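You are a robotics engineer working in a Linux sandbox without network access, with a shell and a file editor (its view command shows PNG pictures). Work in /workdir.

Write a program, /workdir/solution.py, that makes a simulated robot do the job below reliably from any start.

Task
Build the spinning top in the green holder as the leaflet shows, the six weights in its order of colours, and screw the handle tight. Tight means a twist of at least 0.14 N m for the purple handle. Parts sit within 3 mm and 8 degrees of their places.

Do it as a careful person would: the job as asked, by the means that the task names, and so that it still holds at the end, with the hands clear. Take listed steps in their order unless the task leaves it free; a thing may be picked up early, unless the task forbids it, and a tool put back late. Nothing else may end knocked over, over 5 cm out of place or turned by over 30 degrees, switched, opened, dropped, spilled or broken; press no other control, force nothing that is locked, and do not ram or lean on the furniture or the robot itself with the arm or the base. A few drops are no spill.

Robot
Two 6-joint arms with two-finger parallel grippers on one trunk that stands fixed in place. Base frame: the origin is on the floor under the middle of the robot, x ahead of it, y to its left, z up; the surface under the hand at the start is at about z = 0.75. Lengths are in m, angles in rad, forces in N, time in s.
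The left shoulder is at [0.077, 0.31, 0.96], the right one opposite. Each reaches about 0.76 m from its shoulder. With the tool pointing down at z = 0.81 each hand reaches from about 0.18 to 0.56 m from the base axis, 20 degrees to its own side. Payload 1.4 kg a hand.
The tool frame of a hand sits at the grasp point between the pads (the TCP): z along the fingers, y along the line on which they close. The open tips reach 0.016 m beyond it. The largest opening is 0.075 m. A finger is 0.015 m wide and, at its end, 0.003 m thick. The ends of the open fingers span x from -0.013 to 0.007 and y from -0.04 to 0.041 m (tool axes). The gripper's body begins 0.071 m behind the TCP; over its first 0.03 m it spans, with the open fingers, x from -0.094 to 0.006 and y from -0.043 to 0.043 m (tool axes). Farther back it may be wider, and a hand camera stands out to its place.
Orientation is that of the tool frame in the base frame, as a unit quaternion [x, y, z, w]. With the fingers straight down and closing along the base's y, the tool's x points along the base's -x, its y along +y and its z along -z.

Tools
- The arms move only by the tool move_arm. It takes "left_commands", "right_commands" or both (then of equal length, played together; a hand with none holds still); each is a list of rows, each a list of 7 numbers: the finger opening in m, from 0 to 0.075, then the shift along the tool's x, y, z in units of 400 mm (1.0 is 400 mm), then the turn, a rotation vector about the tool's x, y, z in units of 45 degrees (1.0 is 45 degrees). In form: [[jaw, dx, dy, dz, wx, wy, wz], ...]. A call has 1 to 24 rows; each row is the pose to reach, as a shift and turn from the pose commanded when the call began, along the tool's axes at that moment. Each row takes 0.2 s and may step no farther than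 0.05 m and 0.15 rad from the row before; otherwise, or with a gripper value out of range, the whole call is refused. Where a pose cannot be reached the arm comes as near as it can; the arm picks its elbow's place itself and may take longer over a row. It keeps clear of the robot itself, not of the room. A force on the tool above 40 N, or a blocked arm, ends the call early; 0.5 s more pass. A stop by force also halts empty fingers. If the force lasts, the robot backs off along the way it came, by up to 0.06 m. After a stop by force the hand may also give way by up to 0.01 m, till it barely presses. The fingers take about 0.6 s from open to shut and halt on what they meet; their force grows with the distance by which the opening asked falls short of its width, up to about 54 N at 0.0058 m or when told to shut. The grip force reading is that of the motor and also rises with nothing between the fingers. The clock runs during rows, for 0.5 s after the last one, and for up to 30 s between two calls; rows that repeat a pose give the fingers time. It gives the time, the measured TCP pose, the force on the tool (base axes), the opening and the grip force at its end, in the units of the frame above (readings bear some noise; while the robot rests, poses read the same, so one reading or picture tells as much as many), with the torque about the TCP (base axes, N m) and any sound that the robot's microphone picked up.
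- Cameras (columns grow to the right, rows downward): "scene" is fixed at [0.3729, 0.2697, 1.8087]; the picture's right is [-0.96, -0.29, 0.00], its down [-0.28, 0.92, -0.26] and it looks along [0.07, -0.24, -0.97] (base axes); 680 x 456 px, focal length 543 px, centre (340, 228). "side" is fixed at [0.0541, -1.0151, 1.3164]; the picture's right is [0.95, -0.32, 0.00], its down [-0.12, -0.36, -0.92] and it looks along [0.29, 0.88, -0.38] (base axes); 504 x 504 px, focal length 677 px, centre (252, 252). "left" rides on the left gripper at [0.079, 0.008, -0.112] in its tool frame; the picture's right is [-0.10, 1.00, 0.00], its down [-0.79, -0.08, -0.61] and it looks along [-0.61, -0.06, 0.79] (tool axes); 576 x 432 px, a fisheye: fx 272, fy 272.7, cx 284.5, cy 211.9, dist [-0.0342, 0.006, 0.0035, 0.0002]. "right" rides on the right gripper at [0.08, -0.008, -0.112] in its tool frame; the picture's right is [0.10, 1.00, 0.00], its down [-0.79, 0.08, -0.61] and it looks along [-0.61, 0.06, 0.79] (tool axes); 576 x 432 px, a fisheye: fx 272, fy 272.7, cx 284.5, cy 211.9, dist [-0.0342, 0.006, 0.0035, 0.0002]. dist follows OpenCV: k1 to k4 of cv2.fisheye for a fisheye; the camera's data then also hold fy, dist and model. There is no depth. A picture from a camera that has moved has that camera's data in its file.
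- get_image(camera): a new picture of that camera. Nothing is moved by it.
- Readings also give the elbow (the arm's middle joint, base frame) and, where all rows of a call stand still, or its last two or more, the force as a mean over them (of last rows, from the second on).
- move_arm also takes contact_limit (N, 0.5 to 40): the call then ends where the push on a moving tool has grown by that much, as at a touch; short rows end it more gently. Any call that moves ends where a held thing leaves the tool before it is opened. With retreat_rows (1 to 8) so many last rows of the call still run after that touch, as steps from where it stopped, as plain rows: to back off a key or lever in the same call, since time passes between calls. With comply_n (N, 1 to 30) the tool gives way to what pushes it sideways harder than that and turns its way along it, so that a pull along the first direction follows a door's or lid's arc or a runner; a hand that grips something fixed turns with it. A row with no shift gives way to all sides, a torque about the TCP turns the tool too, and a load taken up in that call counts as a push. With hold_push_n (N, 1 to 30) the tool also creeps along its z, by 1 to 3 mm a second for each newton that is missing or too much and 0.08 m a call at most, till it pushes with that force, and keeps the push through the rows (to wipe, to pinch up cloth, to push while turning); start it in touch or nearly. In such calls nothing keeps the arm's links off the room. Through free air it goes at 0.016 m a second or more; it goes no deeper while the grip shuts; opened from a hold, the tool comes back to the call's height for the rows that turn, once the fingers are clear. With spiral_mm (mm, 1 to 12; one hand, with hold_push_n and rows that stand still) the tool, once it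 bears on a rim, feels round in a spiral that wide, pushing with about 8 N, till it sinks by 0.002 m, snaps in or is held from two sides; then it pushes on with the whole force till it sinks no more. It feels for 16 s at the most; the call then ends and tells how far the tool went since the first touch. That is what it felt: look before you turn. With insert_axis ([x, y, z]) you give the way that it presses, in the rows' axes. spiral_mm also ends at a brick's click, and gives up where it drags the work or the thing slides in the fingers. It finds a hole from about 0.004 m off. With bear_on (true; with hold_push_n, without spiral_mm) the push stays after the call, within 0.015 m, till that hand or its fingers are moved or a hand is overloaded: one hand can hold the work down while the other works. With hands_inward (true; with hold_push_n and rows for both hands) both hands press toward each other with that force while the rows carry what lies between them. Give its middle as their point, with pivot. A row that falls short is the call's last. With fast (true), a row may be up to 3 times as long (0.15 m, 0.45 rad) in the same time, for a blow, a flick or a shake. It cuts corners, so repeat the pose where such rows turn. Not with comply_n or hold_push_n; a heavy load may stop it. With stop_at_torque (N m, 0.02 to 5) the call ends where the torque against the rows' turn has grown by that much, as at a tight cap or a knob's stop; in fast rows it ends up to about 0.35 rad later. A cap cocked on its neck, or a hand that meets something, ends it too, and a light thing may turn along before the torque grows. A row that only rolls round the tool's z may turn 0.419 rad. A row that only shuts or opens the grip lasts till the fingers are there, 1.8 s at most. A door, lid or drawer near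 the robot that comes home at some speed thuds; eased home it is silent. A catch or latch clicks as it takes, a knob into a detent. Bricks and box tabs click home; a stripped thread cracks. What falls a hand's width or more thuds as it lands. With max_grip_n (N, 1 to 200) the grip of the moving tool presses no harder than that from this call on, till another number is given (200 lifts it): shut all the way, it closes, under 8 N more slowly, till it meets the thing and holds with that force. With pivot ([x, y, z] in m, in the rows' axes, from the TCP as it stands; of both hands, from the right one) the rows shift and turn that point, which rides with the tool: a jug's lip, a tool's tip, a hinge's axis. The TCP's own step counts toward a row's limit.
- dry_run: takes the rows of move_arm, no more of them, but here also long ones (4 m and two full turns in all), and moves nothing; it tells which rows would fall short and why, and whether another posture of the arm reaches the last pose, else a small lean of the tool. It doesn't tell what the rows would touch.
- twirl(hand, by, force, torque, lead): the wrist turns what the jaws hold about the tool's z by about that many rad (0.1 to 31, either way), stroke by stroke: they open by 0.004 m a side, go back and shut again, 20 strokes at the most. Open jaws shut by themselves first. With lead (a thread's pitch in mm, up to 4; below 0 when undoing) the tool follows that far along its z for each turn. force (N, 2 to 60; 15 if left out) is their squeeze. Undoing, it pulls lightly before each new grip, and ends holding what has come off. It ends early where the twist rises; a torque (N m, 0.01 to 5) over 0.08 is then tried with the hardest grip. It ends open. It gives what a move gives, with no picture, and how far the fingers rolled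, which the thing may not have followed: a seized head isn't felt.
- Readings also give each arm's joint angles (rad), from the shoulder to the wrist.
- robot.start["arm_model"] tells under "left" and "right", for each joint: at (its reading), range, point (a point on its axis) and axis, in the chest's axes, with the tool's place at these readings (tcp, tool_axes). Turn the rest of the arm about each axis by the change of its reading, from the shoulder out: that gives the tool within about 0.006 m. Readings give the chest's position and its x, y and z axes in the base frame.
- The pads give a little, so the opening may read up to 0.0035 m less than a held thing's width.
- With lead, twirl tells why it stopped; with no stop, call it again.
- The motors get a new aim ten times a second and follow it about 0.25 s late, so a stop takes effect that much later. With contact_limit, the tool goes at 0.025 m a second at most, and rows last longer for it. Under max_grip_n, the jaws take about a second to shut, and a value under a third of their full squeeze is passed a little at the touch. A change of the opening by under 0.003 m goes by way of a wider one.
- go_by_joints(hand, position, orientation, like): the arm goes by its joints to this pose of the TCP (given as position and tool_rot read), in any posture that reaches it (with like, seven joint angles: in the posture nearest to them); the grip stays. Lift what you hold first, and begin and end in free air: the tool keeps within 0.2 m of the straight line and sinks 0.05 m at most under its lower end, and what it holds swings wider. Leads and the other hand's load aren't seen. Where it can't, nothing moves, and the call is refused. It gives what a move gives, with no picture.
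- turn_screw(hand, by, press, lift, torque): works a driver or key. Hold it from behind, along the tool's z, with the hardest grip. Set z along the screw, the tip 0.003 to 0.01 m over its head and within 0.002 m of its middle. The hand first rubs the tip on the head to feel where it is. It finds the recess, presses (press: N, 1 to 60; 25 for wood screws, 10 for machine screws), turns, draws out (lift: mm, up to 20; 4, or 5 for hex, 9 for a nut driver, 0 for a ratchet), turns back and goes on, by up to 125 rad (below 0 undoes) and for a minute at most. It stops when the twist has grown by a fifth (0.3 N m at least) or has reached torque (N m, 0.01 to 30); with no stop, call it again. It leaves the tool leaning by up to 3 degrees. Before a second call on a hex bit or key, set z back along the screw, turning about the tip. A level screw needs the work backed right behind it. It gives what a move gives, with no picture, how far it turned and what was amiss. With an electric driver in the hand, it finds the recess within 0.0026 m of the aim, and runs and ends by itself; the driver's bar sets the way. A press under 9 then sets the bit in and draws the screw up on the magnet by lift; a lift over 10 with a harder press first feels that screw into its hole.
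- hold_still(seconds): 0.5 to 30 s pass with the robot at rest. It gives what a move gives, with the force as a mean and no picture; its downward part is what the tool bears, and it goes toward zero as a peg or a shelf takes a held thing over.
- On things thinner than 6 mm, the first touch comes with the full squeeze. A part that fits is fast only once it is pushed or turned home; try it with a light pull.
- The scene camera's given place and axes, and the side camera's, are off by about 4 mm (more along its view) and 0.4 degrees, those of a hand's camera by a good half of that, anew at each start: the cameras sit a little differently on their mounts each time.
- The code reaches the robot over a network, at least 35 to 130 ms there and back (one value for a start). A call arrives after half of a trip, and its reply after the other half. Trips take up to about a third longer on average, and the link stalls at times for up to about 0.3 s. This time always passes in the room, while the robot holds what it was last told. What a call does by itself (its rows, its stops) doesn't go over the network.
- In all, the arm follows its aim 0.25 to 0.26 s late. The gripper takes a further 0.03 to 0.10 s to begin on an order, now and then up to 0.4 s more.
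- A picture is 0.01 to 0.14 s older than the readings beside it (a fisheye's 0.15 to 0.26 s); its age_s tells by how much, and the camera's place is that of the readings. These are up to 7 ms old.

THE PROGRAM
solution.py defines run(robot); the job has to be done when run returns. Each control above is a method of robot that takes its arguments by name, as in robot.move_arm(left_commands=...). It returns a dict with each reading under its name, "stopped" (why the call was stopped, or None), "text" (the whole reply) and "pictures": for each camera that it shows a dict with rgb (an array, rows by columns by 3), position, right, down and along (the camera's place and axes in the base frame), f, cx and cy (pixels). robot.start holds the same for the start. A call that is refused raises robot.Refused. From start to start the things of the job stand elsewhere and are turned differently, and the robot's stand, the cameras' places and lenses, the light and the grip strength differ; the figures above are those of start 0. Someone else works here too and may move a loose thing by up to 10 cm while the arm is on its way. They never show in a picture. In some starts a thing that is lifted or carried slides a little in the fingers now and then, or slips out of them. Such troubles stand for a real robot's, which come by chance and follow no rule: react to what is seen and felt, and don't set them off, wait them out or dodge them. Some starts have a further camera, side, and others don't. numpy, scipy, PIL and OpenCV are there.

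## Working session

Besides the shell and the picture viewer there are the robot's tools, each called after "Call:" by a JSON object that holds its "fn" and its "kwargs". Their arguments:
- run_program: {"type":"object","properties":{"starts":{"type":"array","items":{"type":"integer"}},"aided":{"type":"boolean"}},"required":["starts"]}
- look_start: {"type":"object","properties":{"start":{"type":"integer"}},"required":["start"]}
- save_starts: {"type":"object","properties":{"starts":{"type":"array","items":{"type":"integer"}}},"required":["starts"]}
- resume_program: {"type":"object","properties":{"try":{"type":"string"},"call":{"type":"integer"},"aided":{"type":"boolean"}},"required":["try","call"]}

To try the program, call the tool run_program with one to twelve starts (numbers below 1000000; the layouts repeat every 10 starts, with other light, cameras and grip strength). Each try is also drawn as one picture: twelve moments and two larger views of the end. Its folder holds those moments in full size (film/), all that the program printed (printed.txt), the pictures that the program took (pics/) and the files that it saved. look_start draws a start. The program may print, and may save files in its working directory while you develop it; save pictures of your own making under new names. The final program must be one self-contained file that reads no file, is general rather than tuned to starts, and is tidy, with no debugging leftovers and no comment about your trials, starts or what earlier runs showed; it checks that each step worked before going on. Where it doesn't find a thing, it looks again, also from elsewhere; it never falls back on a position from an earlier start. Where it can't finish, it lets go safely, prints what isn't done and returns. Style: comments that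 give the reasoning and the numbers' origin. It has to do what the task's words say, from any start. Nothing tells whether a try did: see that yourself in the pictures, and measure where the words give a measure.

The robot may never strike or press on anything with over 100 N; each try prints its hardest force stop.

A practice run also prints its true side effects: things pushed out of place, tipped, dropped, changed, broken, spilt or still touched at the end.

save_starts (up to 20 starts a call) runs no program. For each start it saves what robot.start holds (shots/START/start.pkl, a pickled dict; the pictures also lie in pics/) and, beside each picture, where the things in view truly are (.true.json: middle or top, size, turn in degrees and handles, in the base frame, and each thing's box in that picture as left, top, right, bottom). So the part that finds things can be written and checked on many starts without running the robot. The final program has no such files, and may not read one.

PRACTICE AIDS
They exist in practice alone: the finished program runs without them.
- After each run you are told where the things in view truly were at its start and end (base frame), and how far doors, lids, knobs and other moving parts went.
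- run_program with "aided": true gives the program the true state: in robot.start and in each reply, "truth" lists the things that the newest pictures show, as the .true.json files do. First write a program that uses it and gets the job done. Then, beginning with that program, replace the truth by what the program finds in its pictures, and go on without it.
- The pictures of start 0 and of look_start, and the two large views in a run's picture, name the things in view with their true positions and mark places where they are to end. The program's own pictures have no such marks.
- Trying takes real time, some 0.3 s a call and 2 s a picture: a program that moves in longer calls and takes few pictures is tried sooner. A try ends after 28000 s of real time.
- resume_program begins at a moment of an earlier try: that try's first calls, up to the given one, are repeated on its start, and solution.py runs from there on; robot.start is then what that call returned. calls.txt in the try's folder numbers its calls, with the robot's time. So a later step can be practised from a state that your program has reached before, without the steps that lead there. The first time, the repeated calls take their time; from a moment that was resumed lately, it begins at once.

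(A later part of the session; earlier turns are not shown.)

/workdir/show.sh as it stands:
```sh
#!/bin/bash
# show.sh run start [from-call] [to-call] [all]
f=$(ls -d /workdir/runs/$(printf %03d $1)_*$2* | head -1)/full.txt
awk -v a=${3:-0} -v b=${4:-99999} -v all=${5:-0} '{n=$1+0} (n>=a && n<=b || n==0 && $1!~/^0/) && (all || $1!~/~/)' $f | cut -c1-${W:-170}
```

```bash
cd /workdir; for s in 20 21 22 23 24; do echo == $s; W=115 ./show.sh 19 start$s | grep '^[0-9]' | grep -v 'leaflet\|calls\|  plan' | head -22; done
```

```text
== 20
193   in hand 0.53 [-9.7 0.0 3.8 -0.4 -35.5 -0.2] err(0.9 3.7 -1.6)z870 t35.4/1 20
193   BLOCKED yellow weight [3.7 9.6 0.9] tilt 35.4 [-0.8 -0.8 2.4]
196   in hand 0.54 [4.6 -0.1 10.5 0.2 0.0 0.4] err(0.7 4.3 -12.3)z879 t35.3/1 18
197   ! move_arm ["right hand out of reach, approached as far as the arm can: row 5 (row 5: the arm can't take that
197 TROUBLE the arm fell short of a pose
202   in hand 0.53 [-7.4 -0.4 3.7 0.2 -12.9 0.7] err(1.1 3.0 -21.4)z816 t13.6/60 19
203   ! move_arm ['right hand out of reach, approached as far as the arm can: row 4 (row 4: joint 4 at its end (1 i
203 TROUBLE the arm fell short of a pose
208   in hand 0.60 [4.4 0.1 -8.4 -0.1 0.1 0.5] err(-4.8 2.2 -11.3)z822 t4.3/75 28
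214   on table 0.00 [-9.9 -10.4] 33
214 TROUBLE the yellow weight is not where it was
239   in hand 0.54 [3.9 -0.6 12.4 0.3 -5.0 -0.1] err(-1.9 2.0 -12.8)z871 t4.5/179 20
261   in hand 0.53 [-6.3 0.2 15.3 -0.8 -36.2 -0.4] err(0.7 5.2 -12.7)z889 t35.8/1 15
262   ! move_arm ['right hand out of reach, approached as far as the arm can: row 5 (row 5: joint 4 at its end (1 i
262 TROUBLE the arm fell short of a pose
263   ! hold_still ['stopped (right hand): the force on the tool passed its limit at 107 N (the readings are from a
263 TROUBLE stopped (right hand): the force on the tool passed its limit at 107 N (the readings are from after the 
268   in hand 0.59 [-8.9 -1.0 12.6 0.4 -12.2 0.6] err(3.2 4.0 -30.8)z806 t16.0/37 18
269   ! move_arm ['right hand out of reach, approached as far as the arm can: row 4 (row 4: joint 4 at its end (1 i
269 TROUBLE the arm fell short of a pose
271   ! move_arm ['right hand out of reach, approached as far as the arm can: row 3 (row 3: joint 4 at its end (1 i
271 TROUBLE the arm fell short of a pose
== 21
57    route 0.18 0.18 [0.04, 0.12] lack 0.5
81   on table 0.09 [4.0 -3.1] 21
81 TROUBLE the white ring is not where it was
92   on table 0.32 [1.1 -0.6] 12
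100   in hand 0.33 [18.4 0.5 12.3 -0.4 28.9 -0.2] err(-3.1 3.0 -21.7)z947 t28.8/1 10
105   in hand 0.29 [11.9 2.6 -1.9 -0.4 11.0 0.5] err(-0.2 9.2 -29.5)z942 t11.8/28 0
118   in hand 0.20 [-8.6 -0.6 -2.1 -0.1 -0.0 -0.0] err(6.9 11.9 -20.6)z888 t1.4/41 0
118   BLOCKED white ring [3.4 1.4 20.4] tilt 0.6 [0.4 0.7 2.8]
123   in hand 0.19 [26.3 -1.9 6.6 1.7 0.2 0.4] err(7.9 8.8 -47.0)z952 t0.7/41 0
134   in hand 0.39 [-7.0 -1.4 -0.6 -0.3 -1.1 0.0] err(9.2 9.5 -41.0)z904 t1.4/40 0
134   BLOCKED white ring [3.9 -2.0 15.5] tilt 0.6 [-0.1 -0.4 1.6]
139   in hand 0.32 [24.0 3.1 -11.7 -1.9 17.6 -0.5] err(-6.5 3.7 -60.6)z969 t16.3/40 0
146   ! move_arm ['right hand out of reach, approached as far as the arm can: row 2 (row 2: joint 4 at its end (1 i
146 TROUBLE the arm fell short of a pose
148 TROUBLE there is no place to put the white ring down
150 TROUBLE there is no place to put the white ring down
152 TROUBLE there is no place to put the white ring down
152 line 1611, in put_down
== 22
42 ASIDE purple handle [565.4 -64.2] [480.0 -295.0]
78    route 0.18 0.18 [0.04, 0.12] lack 0.2
178    route 0.18 0.18 [0.04, 0.12] lack 0.2
188   in hand 0.49 [4.2 -0.2 -8.8 -0.3 24.2 1.3] err(0.2 2.4 6.1)z871 t25.1/1 18
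188   BLOCKED blue weight [-1.3 8.2 8.6] tilt 24.5 [0.6 -0.8 1.1]
191   in hand 0.55 [-2.5 0.8 7.2 0.2 -20.5 -0.0] err(1.5 1.7 1.4)z881 t4.5/1 15
198   BLOCKED blue weight [-1.2 -2.3 10.8] tilt 0.9 [-1.3 1.7 7.8]
208   BLOCKED blue weight [-1.6 0.7 10.4] tilt 1.1 [-4.4 2.9 5.2]
216   BLOCKED blue weight [-0.7 -0.8 10.4] tilt 1.0 [2.4 -0.9 9.0]
225   BLOCKED blue weight [2.2 -5.3 10.7] tilt 1.9 [-4.9 3.2 7.1]
266   in hand 0.41 [-2.7 -0.4 -4.1 0.0 0.0 -0.0] err(4.3 0.3 5.1)z872 t1.0/1 17
266   BLOCKED yellow weight [-0.2 0.3 7.6] tilt 0.0 [-2.5 -2.1 -0.5]
269   in hand 0.61 [2.7 0.2 3.9 -0.0 0.1 -0.0] err(3.7 0.9 0.0)z878 t1.0/1 16
274   in hand 0.39 [0.1 -0.2 0.1 -0.0 0.1 -0.0] err(4.4 0.4 0.4)z869 t1.1/1 18
331   BLOCKED blue weight [1.6 -0.6 10.5] tilt 0.9 [1.5 1.1 10.1]
338   BLOCKED blue weight [1.9 -0.6 10.6] tilt 0.6 [0.9 2.0 10.6]
347   in hand 0.41 [0.2 -0.0 0.5 0.0 -0.0 -0.0] err(3.1 -0.4 -0.4)z871 t0.7/1 30
376   in hand 0.43 [9.0 -0.6 -1.9 -0.0 27.9 0.0] err(0.3 -3.9 -2.9)z871 t28.0/0 28
376   BLOCKED yellow weight [-9.0 -2.1 -0.6] tilt 28.0 [-2.1 -1.6 0.0]
379   in hand 0.61 [-11.2 0.7 4.5 0.2 -30.3 -0.1] err(4.8 0.7 -1.4)z880 t2.2/0 26
384   in hand 0.42 [-7.6 0.9 13.0 -0.0 -35.7 -0.1] err(8.5 5.4 -12.6)z874 t35.7/3 27
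384   BLOCKED yellow weight [13.7 3.5 -6.8] tilt 35.8 [0.4 0.7 0.3]
== 23
81   on table 0.03 [-2.3 -3.8] 10
81 TROUBLE the white ring is not where it was
89 NOT SEATED white ring 0.06 [-2.8 -4.6 43.7 -0.4 0.3 0.6] none
227   in hand 0.55 [1.4 -0.9 -0.0 0.2 4.2 -0.2] err(-0.2 -3.4 0.5)z878 t3.6/1 10
227   BLOCKED blue weight [0.2 -1.6 8.9] tilt 2.8 [0.9 0.1 7.2]
234   BLOCKED blue weight [1.1 -2.2 9.2] tilt 0.2 [-0.4 -0.3 8.6]
245   BLOCKED blue weight [-1.3 0.1 8.7] tilt 1.3 [2.0 2.4 6.9]
254   BLOCKED blue weight [-1.0 -0.4 9.5] tilt 0.5 [-2.7 -2.4 7.7]
261   BLOCKED blue weight [5.9 -3.0 10.8] tilt 1.2 [1.1 2.1 9.4]
301   in hand 0.50 [4.0 -0.2 -9.8 0.1 24.5 -0.4] err(-1.2 -2.8 4.6)z873 t25.0/1 16
301   BLOCKED yellow weight [-5.2 6.6 9.2] tilt 24.1 [2.0 2.4 -0.6]
304   in hand 0.64 [-2.4 0.3 7.3 0.0 -20.6 -0.1] err(-0.3 -1.7 0.9)z885 t4.2/1 21
308   BLOCKED yellow weight [2.0 -2.7 8.7] tilt 0.2 [-0.4 0.1 6.2]
317   in hand 0.30 [0.1 -0.3 0.1 0.0 0.0 0.0] err(-0.0 -2.9 1.0)z870 t1.5/2 15
346   in hand 0.35 [1.3 -0.3 -1.6 -0.1 5.6 0.0] err(-0.3 -3.5 1.2)z870 t6.7/1 18
364   in hand 0.52 [-4.8 0.1 3.4 0.3 -17.6 0.1] err(2.9 -1.9 -1.8)z789 t17.6/0 25
375   in hand 0.00 [2.3 -0.9 19.7 0.0 0.0 0.0] err(0.4 -3.7 -21.7)z872 t1.5/17 12
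375 TROUBLE the blue weight is not in the fingers as it was
379   in hand 0.46 [-19.9 1.8 13.0 -0.3 -30.7 -0.3] err(9.6 -15.2 -34.8)z924 t30.1/18 12
380   ! move_arm ['left hand out of reach, approached as far as the arm can: row 2 (row 2: joint 4 at its end (1 is
380 TROUBLE the arm fell short of a pose
391 TROUBLE the blue weight could not be fitted as it was held
== 24
42 ASIDE white ring [464.2 166.8] [480.0 305.0]
77    route 0.18 0.18 [0.04, 0.12] lack 0.1
184   in hand 0.11 [-5.3 0.8 0.9 0.2 -13.1 -0.0] err(0.8 -0.6 2.7)z871 t12.9/0 13
184 TROUBLE the blue weight is not in the fingers as it was
188   in hand 0.67 [5.0 -1.4 -0.4 0.1 13.8 -0.5] err(-1.0 -0.9 -0.7)z906 t13.6/13 17
197   in hand 0.02 [0.1 0.4 0.1 0.0 0.0 0.0] err(-0.3 0.6 -0.5)z872 t0.2/1 10
197 TROUBLE the blue weight is not in the fingers as it was
204   in hand 0.40 [0.0 0.9 0.0 0.0 0.0 0.0] err(-0.8 0.6 -0.3)z884 t0.6/1 11
210   in hand 0.20 [-0.0 -0.0 -0.0 -0.0 -0.0 -0.0] err(-0.6 0.2 -0.3)z872 t0.3/1 11
269   in hand 0.53 [1.4 -0.1 -0.8 0.0 4.5 0.0] err(-2.5 0.6 0.2)z871 t4.8/1 26
289   in hand 0.59 [1.2 0.1 0.7 -0.1 4.4 0.1] err(-2.6 -0.3 0.8)z903 t4.1/1 24
295   BLOCKED blue weight [0.8 1.9 8.8] tilt 1.1 [-0.5 0.4 5.0]
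304   BLOCKED blue weight [2.2 1.2 9.3] tilt 1.1 [-0.4 -0.8 7.6]
335   in hand 0.51 [0.8 -0.1 -0.2 -0.0 3.4 -0.0] err(-2.8 -0.0 1.3)z881 t3.5/0 17
339   BLOCKED yellow weight [-2.6 2.4 8.7] tilt 0.8 [0.8 2.3 5.7]
346   BLOCKED yellow weight [0.7 1.7 8.8] tilt 1.4 [4.0 2.1 9.0]
354   in hand 0.55 [-1.1 0.2 1.8 0.1 -5.7 -0.0] err(-2.0 1.3 -0.4)z870 t5.3/3 13
372    route 0.18 0.18 [0.04, 0.12] lack 0.1
383   in hand 0.25 [0.5 -0.2 0.9 -0.0 -0.1 -0.0] err(-1.6 0.9 -0.6)z870 t0.4/0 18
453   ! move_arm ['stopped in row 7 (right hand): the force on the tool passed its limit at 44 N (the readings are 
453 TROUBLE stopped in row 7 (right hand): the force on the tool passed its limit at 44 N (the readings are from af
459   ! move_arm ['heard: thud']
```

```bash
cd /workdir && wc -l src/* && cat build.sh show.sh ed.py
```

```text
    34 src/cam.py
    58 src/kin.py
   175 src/p10_geometry.py
   324 src/p20_camera.py
   145 src/p30_shapes.py
   252 src/p40_finding.py
   156 src/p50_arm.py
   246 src/p60_planning.py
   495 src/p70_job.py
    28 src/specks.py
    20 src/x1.py
    24 src/x2.py
    22 src/x3.py
    19 src/x4.py
    45 src/x_base.py
    69 src/x_dev.py
  2112 total
#!/bin/bash
# ./build.sh final | dev [resume.pkl] [experiment.py]
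cd /workdir
if [ "$1" = final ]; then cat src/p*.py | grep -v '#DBG$' > solution.py
else ( cat src/p*.py; echo "RESUME='$2'"; cat src/x_dev.py $3 ) > solution.py; fi
python -m py_compile solution.py && wc -l solution.py
#!/bin/bash
# show.sh run start [from-call] [to-call] [all]
f=$(ls -d /workdir/runs/$(printf %03d $1)_*$2* | head -1)/full.txt
awk -v a=${3:-0} -v b=${4:-99999} -v all=${5:-0} '{n=$1+0} (n>=a && n<=b || n==0 && $1!~/^0/) && (all || $1!~/~/)' $f | cut -c1-${W:-170}
def sub(f,a,b,n=1):
    import glob
    p=glob.glob('/workdir/src/'+f+'*')[0];s=open(p).read()
    assert s.count(a)>=1,('missing',a[:60]); assert n==0 or s.count(a)==n,('count',s.count(a),a[:60])
    open(p,'w').write(s.replace(a,b))
def span(f,a,b,new):
    import glob
    p=glob.glob('/workdir/src/'+f+'*')[0];s=open(p).read()
    i=s.index(a);j=s.index(b,i) if b else len(s)
    open(p,'w').write(s[:i]+new+s[j:])
```

```bash
cd /workdir && cat src/p70_job.py
```

```text
# ---------------------------------------------------------------- the job

# Where a hand looks from: x, y (to its own side), z, its twist and its lean in degrees. The first
# poses differ in every joint, so that the arm's flaws can be told apart; the others look farther afield.
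SURVEY = [(0.36, 0.16, 0.96, 0, 0), (0.40, 0.08, 0.93, -15, -4), (0.52, 0.20, 0.92, 20, 17),
          (0.56, 0.06, 0.90, -10, 30), (0.40, 0.00, 0.90, 70, 8), (0.38, 0.20, 0.89, -70, -18)]
ELSEWHERE = [(0.28, 0.12, 0.93, 0, -15), (0.42, 0.32, 0.95, 0, 5), (0.60, 0.22, 0.94, -30, 30), (0.47, -0.06, 0.94, 20, 28)]
# Where a part is tried next if it has not gone in, in steps along and across the camera's view.
# A single picture is least sure along its view.
HOPS = np.array([(0, 0), (1, 0), (-1, 0), (0, 0), (2, 0), (-2, 0), (0, 1), (0, -1)])
TIGHT = 0.3  # N m as read: the 0.14 asked, and the 0.1 or less that friction adds, with some to spare.


class Job:
    def __init__(self, robot):
        self.robot = robot
        self.arms = [Arm(robot, "left"), Arm(robot, "right")]
        self.survey = Survey([arm.chain for arm in self.arms])
        self.holder, self.rotor = Thing("green holder", HOLDER, "green"), Thing("green rotor", ROTOR, "green")
        self.cone, self.handle = Thing("orange cone", CONE, "orange"), Thing("purple handle", HANDLE, "purple")
        self.ring, self.cover = Thing("white ring", RING, "pale"), Thing("clear cover", COVER, "pale")
        self.weights = [Thing(colour + " weight", WEIGHT, colour) for colour in ("blue", "yellow", "red") * 2]
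        self.things = [self.holder, self.rotor, self.cone, self.handle, *self.weights, self.ring, self.cover]
        self.clutter = []
        self.out = None  # The arm that is over the table.
        self.tight = False

    @property
    def parts(self):
        """In the leaflet's order."""
        return [self.cone, self.ring, self.rotor, *self.weights, self.cover, self.handle]

    def besides(self, *things):
        return [thing for thing in self.things if thing not in things]

    def obstacles(self, thing):
        """All else that is in the way. A part that is lost from sight may yet be in its place."""
        lost = [part for part in self.parts if part.T is None and self.holder.T is not None]
        return self.besides(thing) + self.clutter + [SimpleNamespace(shape=part.shape, T=self.seat(part)) for part in lost]

    def seat(self, thing):
        """Where a part belongs, going by the parts under it as last seen."""
        carrier, aside = self.holder if thing is self.cone else self.cone, 0
        if thing in self.weights:
            carrier, aside = self.rotor, CUPS[self.weights.index(thing)] * MM
        base = carrier.T if carrier.built_in or carrier is self.holder else self.seat(carrier)
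        return base @ pose(p=aside + HANDLING[thing.shape].seat * UP)

    # ------------------------------------------------------------ getting about

    def park(self, arm):
        """Folds an arm up beside the work, out of the other's way and of the scene camera's."""
        arm.travel(route(arm, np.array([-0.6, 0.0, 1.75, 1.2, np.pi / 2, 0]), self.obstacles(arm.held)))
        self.out = None

    def go(self, arm, posture):
        if self.out not in (None, arm):
            self.park(self.out)
        self.out = arm
        arm.travel(route(arm, posture, self.obstacles(arm.held)))

    def look_from(self, arm, place, twist, lean):
        """A picture with the tool at that place, or as much higher as the things demand."""
        T = pose(tool_axes(arm.azimuth(place) + twist * DEG * arm.sign, lean * DEG), place)
        postures = (raised(arm, T, rise) for rise in np.arange(0, 0.2, 0.02))
        self.go(arm, next((q for q in postures if q is not None and room_at(arm, q, self.obstacles(None)) > 2.9), None))
        return arm.look(self.survey)

    # ------------------------------------------------------------ looking

    def look_around(self, poses):
        views = [self.look_from(arm, np.array([x, y * arm.sign, z]), twist, lean)
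                 for arm in sorted(self.arms, key=lambda arm: arm is not self.out) for x, y, z, twist, lean in poses]
        self.park(self.out)
        views.append(Camera(self.robot.get_image(camera="scene")["pictures"]["scene"]))
        self.survey.add(Shot(views[-1]))
        return views

    def find_things(self):
        """Finds all that is loose, and looks again from elsewhere if something is missing; returns the pictures."""
        views = []
        for poses in (SURVEY, ELSEWHERE):
            views += self.look_around(poses)
            loose = [thing for thing in self.things if not thing.built_in and (thing.T is None or thing is not self.holder)]
            for thing in loose:
                thing.T = None
            for thing in loose:
                T, quality = find(thing, views, self.besides(thing))
                thing.T = T if quality > LIKELY else None
                dbg("found", thing.name, "%.2f" % quality, versus(thing), level=1 if quality < 0.5 else 2)  #DBG
            if all(thing.T is not None for thing in loose):
                break
        if not self.clutter:
            self.clutter = [Clutter(views, self.things)]
        return views

    def read_leaflet(self, views):
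        """Sorts the weights as the leaflet's view from above has them."""
        views = views + [Camera(picture) for picture in self.robot.start["pictures"].values()]
        rings = [ring for view in views for ring in colour_rings(view)]
        if not rings:
            rings = [ring for view in self.look_around(ELSEWHERE) for ring in colour_rings(view)]
        dbg("leaflet", len(rings), set(rings))  #DBG
        if not rings:
            raise Trouble("the leaflet's order of colours cannot be read")
        left = list(self.weights)
        self.weights = [left.pop([weight.colour for weight in left].index(colour)) for colour in max(rings, key=rings.count)]

    def check_loose(self, thing, camera, span):
        """Measures a loose thing anew. Someone may have moved it, and then the plan no longer holds."""
        others = self.besides(thing)
        if thing.centre[2] > TABLE + 45 * MM:  # It is caught on the top.
            T = fit([(thing.shape, thing.T)], [camera], others, spread_about(thing.T, thing.centre, 0.4, 1))
            quality = score(thing, T, [camera], others)[0]
        else:
            T, quality = measure_on_table(thing, thing.T, [camera], others, span, 8 * DEG)
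        dbg("  on table %.2f" % quality, (T - thing.T)[:2, 3] / MM, camera.known, level=1 if quality < 0.4 else 2)  #DBG
        if quality < SURE:
            elsewhere, better = find(thing, [camera], others)
            if better > max(quality + 0.1, SURE) or quality < LIKELY:
                thing.T = elsewhere if better > SURE else None
                raise Trouble(f"the {thing.name} is not where it was")
        thing.T = T

    def check_neighbours(self, thing, camera):
        for other in self.besides(thing, self.holder):
            if other.built_in or other.T is None or np.linalg.norm(other.centre - thing.centre) > 0.15:
                continue
            rest = self.besides(other)
            if (in_sight(camera, apply(other.T, other.shape.skin), rest).mean() > 0.9
                    and search(other, [other.T], [camera], rest, 6 * MM, 1 * MM)[1] < 0.12):
                self.check_loose(other, camera, 10 * MM)

    def measure_load(self, arm, camera):
        thing = arm.held
        T, quality = measure_in_fingers(thing, arm.tool @ arm.hold, arm.tool, camera, self.besides(thing))
        change = mmdeg(gap(inv(arm.tool) @ T, arm.hold))  #DBG
        thing.T, arm.hold = T, inv(arm.tool) @ T
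        dbg("  in hand %.2f" % quality, change, versus(thing), camera.known, level=1 if quality < 0.7 * thing.shape.usual or np.abs(change).max() > 2.5 else 2)  #DBG
        if not arm.grips() or quality < 0.15:
            raise Trouble(f"the {thing.name} is not in the fingers as it was")

    def measure_top(self, cameras):
        """Measures anew what is built so far: the cone rocks in its socket, and the rotor on the cone."""
        built = [thing for thing in self.parts if thing.built_in]
        groups = [(built, [0.5, 0.5, 0.3], [0.5, 0.5, 1.5])] if built else [([self.holder], [0.7, 0.7, 0], [0, 0, 1.5])]
        if self.rotor.built_in and not self.cover.built_in:
            groups.append((built[2:], [0.3, 0.3, 0.1], [0.3, 0.3, 1.5]))
        for group, shift, turn in groups:
            T = group[0].T
            spread = spread_about(T, apply(T, 30 * MM * UP), shift, turn)
            change = fit([(thing.shape, thing.T) for thing in group], cameras, self.besides(*group), spread, reaches=(4, 3, 2, 1.5)) @ inv(T)
            for thing in group:
                thing.T = change @ thing.T
            dbg("  top", mmdeg(gap(group[0].T, T)), versus(group[0]), level=2)  #DBG

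    def seated(self, thing, T, cameras):
        """Whether the pictures show the thing at T, as near as the task asks; if so, it counts as built in."""
        seen, quality = measure_at_seat(thing, T, HANDLING[thing.shape].entry, cameras, self.besides(thing))
        off = gap(seen, T)
        thing.T = seen if quality > 0.45 * thing.shape.usual else None
        thing.built_in = thing.T is not None and np.linalg.norm(off[:3]) < 3 * MM and np.linalg.norm(off[3:5]) < 8 * DEG
        dbg("SEATED" if thing.built_in else "NOT SEATED", thing.name, "%.2f" % quality, mmdeg(off), versus(thing), level=2 if thing.built_in and quality > 0.7 * thing.shape.usual else 1)  #DBG
        return thing.built_in

    def look_at_top(self):
        """Pictures of what is built, from both arms' sides."""
        views, axis = [], self.holder.T[:3, 3]
        for arm in sorted(self.arms, key=lambda arm: arm is not self.out):
            arm.jaw = OPEN
            views.append(self.look_from(arm, axis + 0.19 * UP - 0.06 * heading(arm.azimuth(axis)), 0, 32))
        self.measure_top(views)
        return views

    def find_again(self, thing):
        """Looks for a part that has gone astray: it may just as well have fallen into its place."""
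        views, T = self.look_at_top(), self.seat(thing)
        if thing.shape.six_fold:
            T = search(thing, [T @ upright([0, 0, 0], turn * DEG) for turn in (-6, -3, 0, 3, 6)], views, self.besides(thing), 0, MM)[0]
        if thing is self.handle:
            T = search(thing, [T @ pose(p=rise * MM * UP) for rise in range(10)], views, self.besides(thing), 0, MM)[0]
        self.seated(thing, T, views)
        if thing.T is None:
            self.find_things()
        if thing.T is None:
            raise Trouble(f"the {thing.name} is nowhere to be seen")

    # ------------------------------------------------------------ taking and placing

    def take(self, arm, thing, grip):
        arm.jaw = min(HANDLING[thing.shape].width + 16 * MM, OPEN)
        self.go(arm, raised(arm, thing.T @ grip, HOVER))
        camera = arm.look(self.survey)
        self.check_loose(thing, camera, 10 * MM)
        self.check_neighbours(thing, camera)
        for rise in (24 * MM, 0):  # At 24 mm the tips are still just over the part.
            arm.glide(shifted(thing.T @ grip, rise * UP))
            self.check_loose(thing, arm.look(self.survey), 4 * MM)
        arm.settle(thing.T @ grip, 1 * MM, PAD)
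        arm.set_jaw(0, max_grip_n=200)
        arm.held, arm.hold = thing, inv(arm.tool) @ thing.T
        if not arm.grips():
            raise Trouble(f"the fingers have not got the {thing.name}")
        arm.shift(30 * MM * UP)
        self.measure_load(arm, arm.look(self.survey))

    def let_go(self, arm):
        if arm.held:
            arm.set_jaw(HANDLING[arm.held.shape].width + 9 * MM)
        arm.held = None

    @staticmethod
    def lower(arm, seat, height):
        """Lowers the load along the seat's axis to that height over it; returns whether it got there.

        The arm gives by 0.7 mm for each newton, so 4 mm of lag means that the part bears on something.
        """
        def over():
            return (inv(seat) @ arm.tool @ arm.hold)[2, 3] - height

        level = over()
        while level > 0:
            step = min(level, 14 * MM)
            arm.shift(-step * seat[:3, 2], 6 * MM)
            level -= step
            dbg("   lower lag %.1f" % ((over() - level) / MM), arm.force, level=2)  #DBG
            if over() - level > 4 * MM:
                return False
        return True

    def withdraw(self, arm, rise):
        """Lifts the open hand. Where the reach demands, it also draws back, but so that the fingers pass either side of the work."""
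        T, things = arm.tool, self.obstacles(None)
        back, hand = np.cross(UP, T[:3, 1]), hand_balls(round(arm.jaw, 3))

        def cost(way):
            q = arm.posture(shifted(T, way))
            least = min(room(placed(shifted(T, share * way), hand), things) for share in (0.4, 0.7, 1))
            return np.inf if q is None else tightness(least) + 50 * max(0.7 - q[2], 0) ** 2 + 30 * np.linalg.norm(way - rise * UP)

        arm.shift(min((rise * (up * UP + pull * back) for up in (0.4, 0.7, 1) for pull in (0, 0.2, 0.5, 0.8)), key=cost))

    def fit_in(self, arm):
        thing = arm.held
        how = HANDLING[thing.shape]
        turned = best_seat(arm, thing, inv(arm.hold), self.seat(thing), self.besides(thing))[0]
        if turned is None:
            self.put_down(arm, self.free_spots(thing))
            raise Trouble(f"the {thing.name} could not be fitted as it was held")
        turn = inv(self.seat(thing)) @ turned

        def goal(rise, aside=0):
            return shifted(self.seat(thing) @ turn @ pose(p=rise * UP) @ inv(arm.hold), aside)

        def measure():
            camera = arm.look(self.survey)
            self.measure_load(arm, camera)
            self.measure_top([camera])
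            return inv(self.seat(thing)) @ thing.T

        self.go(arm, raised(arm, goal(how.entry), 25 * MM))
        measure()
        arm.glide(goal(how.entry + 5 * MM))
        for along, across in HOPS * min(1.6 * how.play, 2.2 * MM):
            measure()
            aside = along * np.cross(arm.tool[:3, 1], UP) + across * arm.tool[:3, 1]
            arm.settle(goal(how.entry + 3 * MM, aside), 0.7 * how.play, arm.hold[:3, 3])
            above = arm.aim
            if self.lower(arm, self.seat(thing), max(how.entry - 7 * MM, how.short)):
                self.lower(arm, self.seat(thing), how.short)
            off = measure()
            if off[2, 3] < how.short + min(0.45 * (how.entry - how.short), 4 * MM) and tilt_of(off) < 8 * DEG:
                break
            dbg("  BLOCKED", thing.name, off[:3, 3] / MM, "tilt %.1f" % (tilt_of(off) / DEG), arm.force)  #DBG
            arm.ease(above)
        else:
            raise Trouble(f"the {thing.name} does not go in")
        dbg("  in at", off[:3, 3] / MM, arm.force, level=2)  #DBG
        T = self.seat(thing) @ turn
        if thing is self.handle:  # It slides on as far as the thread, which takes it with a light push and a first turn.
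            arm.shift(-2 * MM * UP)
            self.turn_handle(arm, -25 * DEG)
            T = T @ pose(p=how.short * UP)
        self.let_go(arm)
        thing.T = T
        self.withdraw(arm, min(how.entry + 25 * MM, 70 * MM))
        if not self.seated(thing, T, [arm.look(self.survey)]):
            raise Trouble(f"the {thing.name} is not seen in its place")

    def free_spots(self, thing):
        """Clear places on the table, well away from the holder, the best first."""
        radius = thing.shape.reach
        spots = level_grid(TABLE, 15 * MM).reshape(-1, 3)
        # Between specks that were seen often there is surely table.
        hull = cv2.convexHull(self.survey.places[self.survey.sightings > 2, :2].astype(np.float32))
        free = np.array([cv2.pointPolygonTest(hull, (x, y), True) + 15 * MM for x, y, _ in spots])
        for other in self.obstacles(thing):
            if other.T is not None:
                free = np.minimum(free, other.distance(spots) if other in self.clutter else
                                  np.linalg.norm((spots - apply(other.T, other.shape.middle))[:, :2], axis=1) - other.shape.reach)
        free = np.minimum(free, np.linalg.norm(spots - self.holder.T[:3, 3], axis=1) - 0.11) - radius
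        reach = np.min([np.abs(np.linalg.norm((spots - arm.chain.point[0])[:, :2], axis=1) - 0.4) for arm in self.arms], 0)
        cost = np.linalg.norm(spots - thing.centre, axis=1) + reach - 3 * np.minimum(free, 45 * MM)
        return [upright(spots[i]) for i in np.argsort(cost) if free[i] > 20 * MM][:60:6]

    def put_down(self, arm, spots):
        thing = arm.held
        for spot in spots:
            spot = best_seat(arm, thing, inv(arm.hold), spot, self.obstacles(thing))[0]
            if spot is not None:
                break
        else:
            raise Trouble(f"there is no place to put the {thing.name} down")
        self.go(arm, raised(arm, spot @ inv(arm.hold), 30 * MM))
        self.measure_load(arm, arm.look(self.survey))
        arm.glide(shifted(spot @ inv(arm.hold), 8 * MM * UP))
        self.lower(arm, spot, -0.5 * MM)
        self.let_go(arm)
        thing.T = spot
        self.withdraw(arm, HOVER)
        self.check_loose(thing, arm.look(self.survey), 10 * MM)

    def by_turns(self):
        return sorted(self.arms, key=lambda arm: arm is not self.out)

    def ease_of(self, thing):
        """The cost of taking a part when its turn comes, with all before it built in."""
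        earlier = self.parts[:self.parts.index(thing)]
        then = [SimpleNamespace(shape=part.shape, T=self.seat(part)) for part in earlier] + self.besides(*earlier)
        return plan(self.arms, thing, self.seat(thing), then + self.clutter, 8)[2]

    def set_aside(self, thing):
        """Moves a part to where the hand can still get at it once the top has grown."""
        now = thing.T
        for spot in self.free_spots(thing):
            thing.T = spot
            good = self.ease_of(thing) < 5
            thing.T = now
            arm, grip, _ = plan(self.by_turns(), thing, spot, self.obstacles(None)) if good else (None, None, None)
            if arm:
                dbg("ASIDE", thing.name, now[:2, 3] / MM, spot[:2, 3] / MM)  #DBG
                self.take(arm, thing, grip)
                return self.put_down(arm, [spot])

    def make_room(self, thing):
        if thing.T is None:
            self.find_things()
        if thing.T is not None and np.linalg.norm((thing.centre - self.holder.centre)[:2]) < 0.16 and self.ease_of(thing) >= 8:
            self.set_aside(thing)

    def add(self, thing):
        if not (self.out and self.out.held):
            if thing.T is None:
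                self.find_again(thing)
            if thing.built_in:
                return
            arm, grip, cost = plan(self.by_turns(), thing, self.seat(thing), self.obstacles(None))
            if arm is None:
                arm, grip, cost = plan(self.by_turns(), thing, self.seat(thing), self.things)
            if arm is None and thing is not self.cone:
                self.set_aside(thing)
                arm, grip, cost = plan(self.by_turns(), thing, self.seat(thing), self.things)
            if arm is None:
                raise Trouble(f"no hand can take the {thing.name} to its place")
            dbg(" plan", thing.name, arm.side, "cost %.1f lean %.0f twist %.0f" % (cost, np.arccos(-grip[2, 2]) / DEG, twist_of(arm, thing.T @ grip) / DEG), level=1 if cost > 5 else 2)  #DBG
            self.take(arm, thing, grip)
        self.fit_in(self.out)

    # ------------------------------------------------------------ screwing

    def turn_handle(self, arm, angle, step=0.13, **options):
        """Swings the leaning hand about the rod; with its fingers straight down it would not reach this far."""
        T, axis = arm.tool, self.seat(self.handle)[:3, 3]
        sink = 1.25 * MM * angle / (2 * np.pi) * UP  # The thread's pitch, as seen from the handle's sinking.
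        return arm.play(paced(lambda share: arm.aim_for(shifted(turned_about(T, axis, share * angle), share * sink)), 30 * MM, step), **options)

    def handle_grip(self, arm, twist, lean):
        R = tool_axes(arm.azimuth(self.handle.T[:3, 3]) + twist, lean)
        return pose(R, apply(self.handle.T, HANDLING[HANDLE].grip * UP) - R @ PAD)

    def widest_stroke(self):
        """The arm and lean that can turn the handle farthest, and half of that turn."""
        for half in np.array([65, 55, 45, 35, 25]) * DEG:
            for arm in self.by_turns():
                for lean in np.array([26, 32, 38, 20, 45]) * DEG:
                    if all(strain(arm, self.handle_grip(arm, twist, lean), 35 * MM, self.besides(self.handle)) < 4 for twist in (half, -half, 0)):
                        return arm, lean, half
        raise Trouble("no hand can turn the handle")

    def twist_on(self, arm):
        """The torque about the rod with which the handle resists being turned clockwise."""
        arm.rest()
        return (arm.torque + np.cross(arm.tool[:3, 3] - self.handle.T[:3, 3], arm.force))[2]

    def measure_handle(self, camera):
        """Measures the handle on the rod; returns the gap between it and the cover."""
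        handle, others = self.handle, self.besides(self.handle)
        self.measure_top([camera])
        seat = self.seat(handle)
        T, _ = search(handle, [seat @ pose(p=gap * MM * UP) for gap in np.arange(0, 10, 0.7)], [camera], others, 1 * MM, 0.5 * MM, np.outer([1, 0], camera.T[:3, 0]))
        handle.T = fit([(HANDLE, T)], [camera], others, spread_about(T, T[:3, 3], [0.3, 0.3, 2], 1))
        quality = score(handle, handle.T, [camera], others)[0]
        if quality < LIKELY:
            handle.T, handle.built_in = None, False
            raise Trouble("the handle is not on the rod")
        return (inv(seat) @ handle.T)[2, 3]

    def screw(self):
        if not self.handle.built_in:
            self.add(self.handle)
        arm, lean, half = self.widest_stroke()
        arm.jaw = HANDLING[HANDLE].width + 12 * MM
        self.go(arm, raised(arm, self.handle_grip(arm, half, lean), 0.06))
        self.measure_handle(arm.look(self.survey))
        arm.glide(self.handle_grip(arm, half, lean))
        for _ in range(int(9 * np.pi / half)):  # The thread has some six turns.
            space = self.measure_handle(arm.look(self.survey))
            arm.settle(self.handle_grip(arm, half, lean), 0.9 * MM, PAD)
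            # At 25 N the fingers slip round the handle before they can do the thread any harm.
            arm.set_jaw(0, max_grip_n=25)
            start = twist_of(arm, arm.tool)
            stopped = self.turn_handle(arm, -2 * half, **({"stop_at_torque": 0.2} if space < 3.5 * MM else {}))
            twist = self.twist_on(arm)
            dbg("  stroke gap %.1f twist %.2f" % (space / MM, twist), arm.force, bool(stopped), handle_truth(), level=1 if space < 2.5 * MM else 2)  #DBG
            if space < 3.5 * MM and (stopped or twist > 0.14):
                self.tight = self.tighten(arm, 2 * half + 10 * DEG - (start - twist_of(arm, arm.tool)))
            arm.set_jaw(HANDLING[HANDLE].width + 12 * MM)
            if self.tight:
                arm.glide(self.handle_grip(arm, twist_of(arm, arm.tool), lean))
                return self.withdraw(arm, 60 * MM)
            self.turn_handle(arm, half - twist_of(arm, arm.tool))
        raise Trouble("the handle does not get tight")

    def tighten(self, arm, turn_left):
        """With the full grip, turns on by small steps till the twist holds at rest; returns whether it did."""
        arm.set_jaw(0, max_grip_n=200)
        held = 0
        while held < 2 and turn_left > 0:
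            twist = self.twist_on(arm)
            dbg("   tighten %.2f" % twist, arm.force)  #DBG
            held = held + 1 if twist > TIGHT else 0
            step = np.clip((TIGHT + 0.05 - twist) * 20, 0.5, 6) * DEG
            self.turn_handle(arm, -step)
            turn_left -= step
        return held == 2

    # ------------------------------------------------------------ the whole

    def back_off(self):
        """After trouble: frees the hand of what it no longer holds well, and lifts it clear."""
        arm = self.out
        if arm is None:
            return
        arm.rest()
        if arm.held and not arm.grips():
            arm.held.T = None
            self.let_go(arm)
        elif not arm.held and arm.jaw < arm.width:
            arm.set_jaw(arm.width + 12 * MM)
        rise = max(TABLE + 0.1 - arm.tool[2, 3], 30 * MM)
        clear = raised(arm, arm.tool, rise)
        if clear is not None:
            arm.travel([clear])

    def persist(self, step, *arguments):
        """Tries a step again after trouble, five times in all."""
        for attempt in range(5):
            try:
                if attempt:
                    self.back_off()
                return step(*arguments)
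            except Trouble as trouble:
                dbg("TROUBLE", trouble)  #DBG
                last = trouble
        raise last

    def build(self):
        if self.holder.T is None:
            self.park(self.arms[1])
            self.read_leaflet(self.find_things())
            checkpoint(self, "surveyed")  #DBG
        for thing in self.parts[1:]:
            if not self.cone.built_in:
                self.persist(self.make_room, thing)
        for thing in self.parts:
            if not thing.built_in:
                checkpoint(self, thing.name)  #DBG
                self.persist(self.add, thing)
        checkpoint(self, "screw")  #DBG
        self.persist(self.screw)
        self.park(self.out)


def run(robot):
    Job(robot).build()
```

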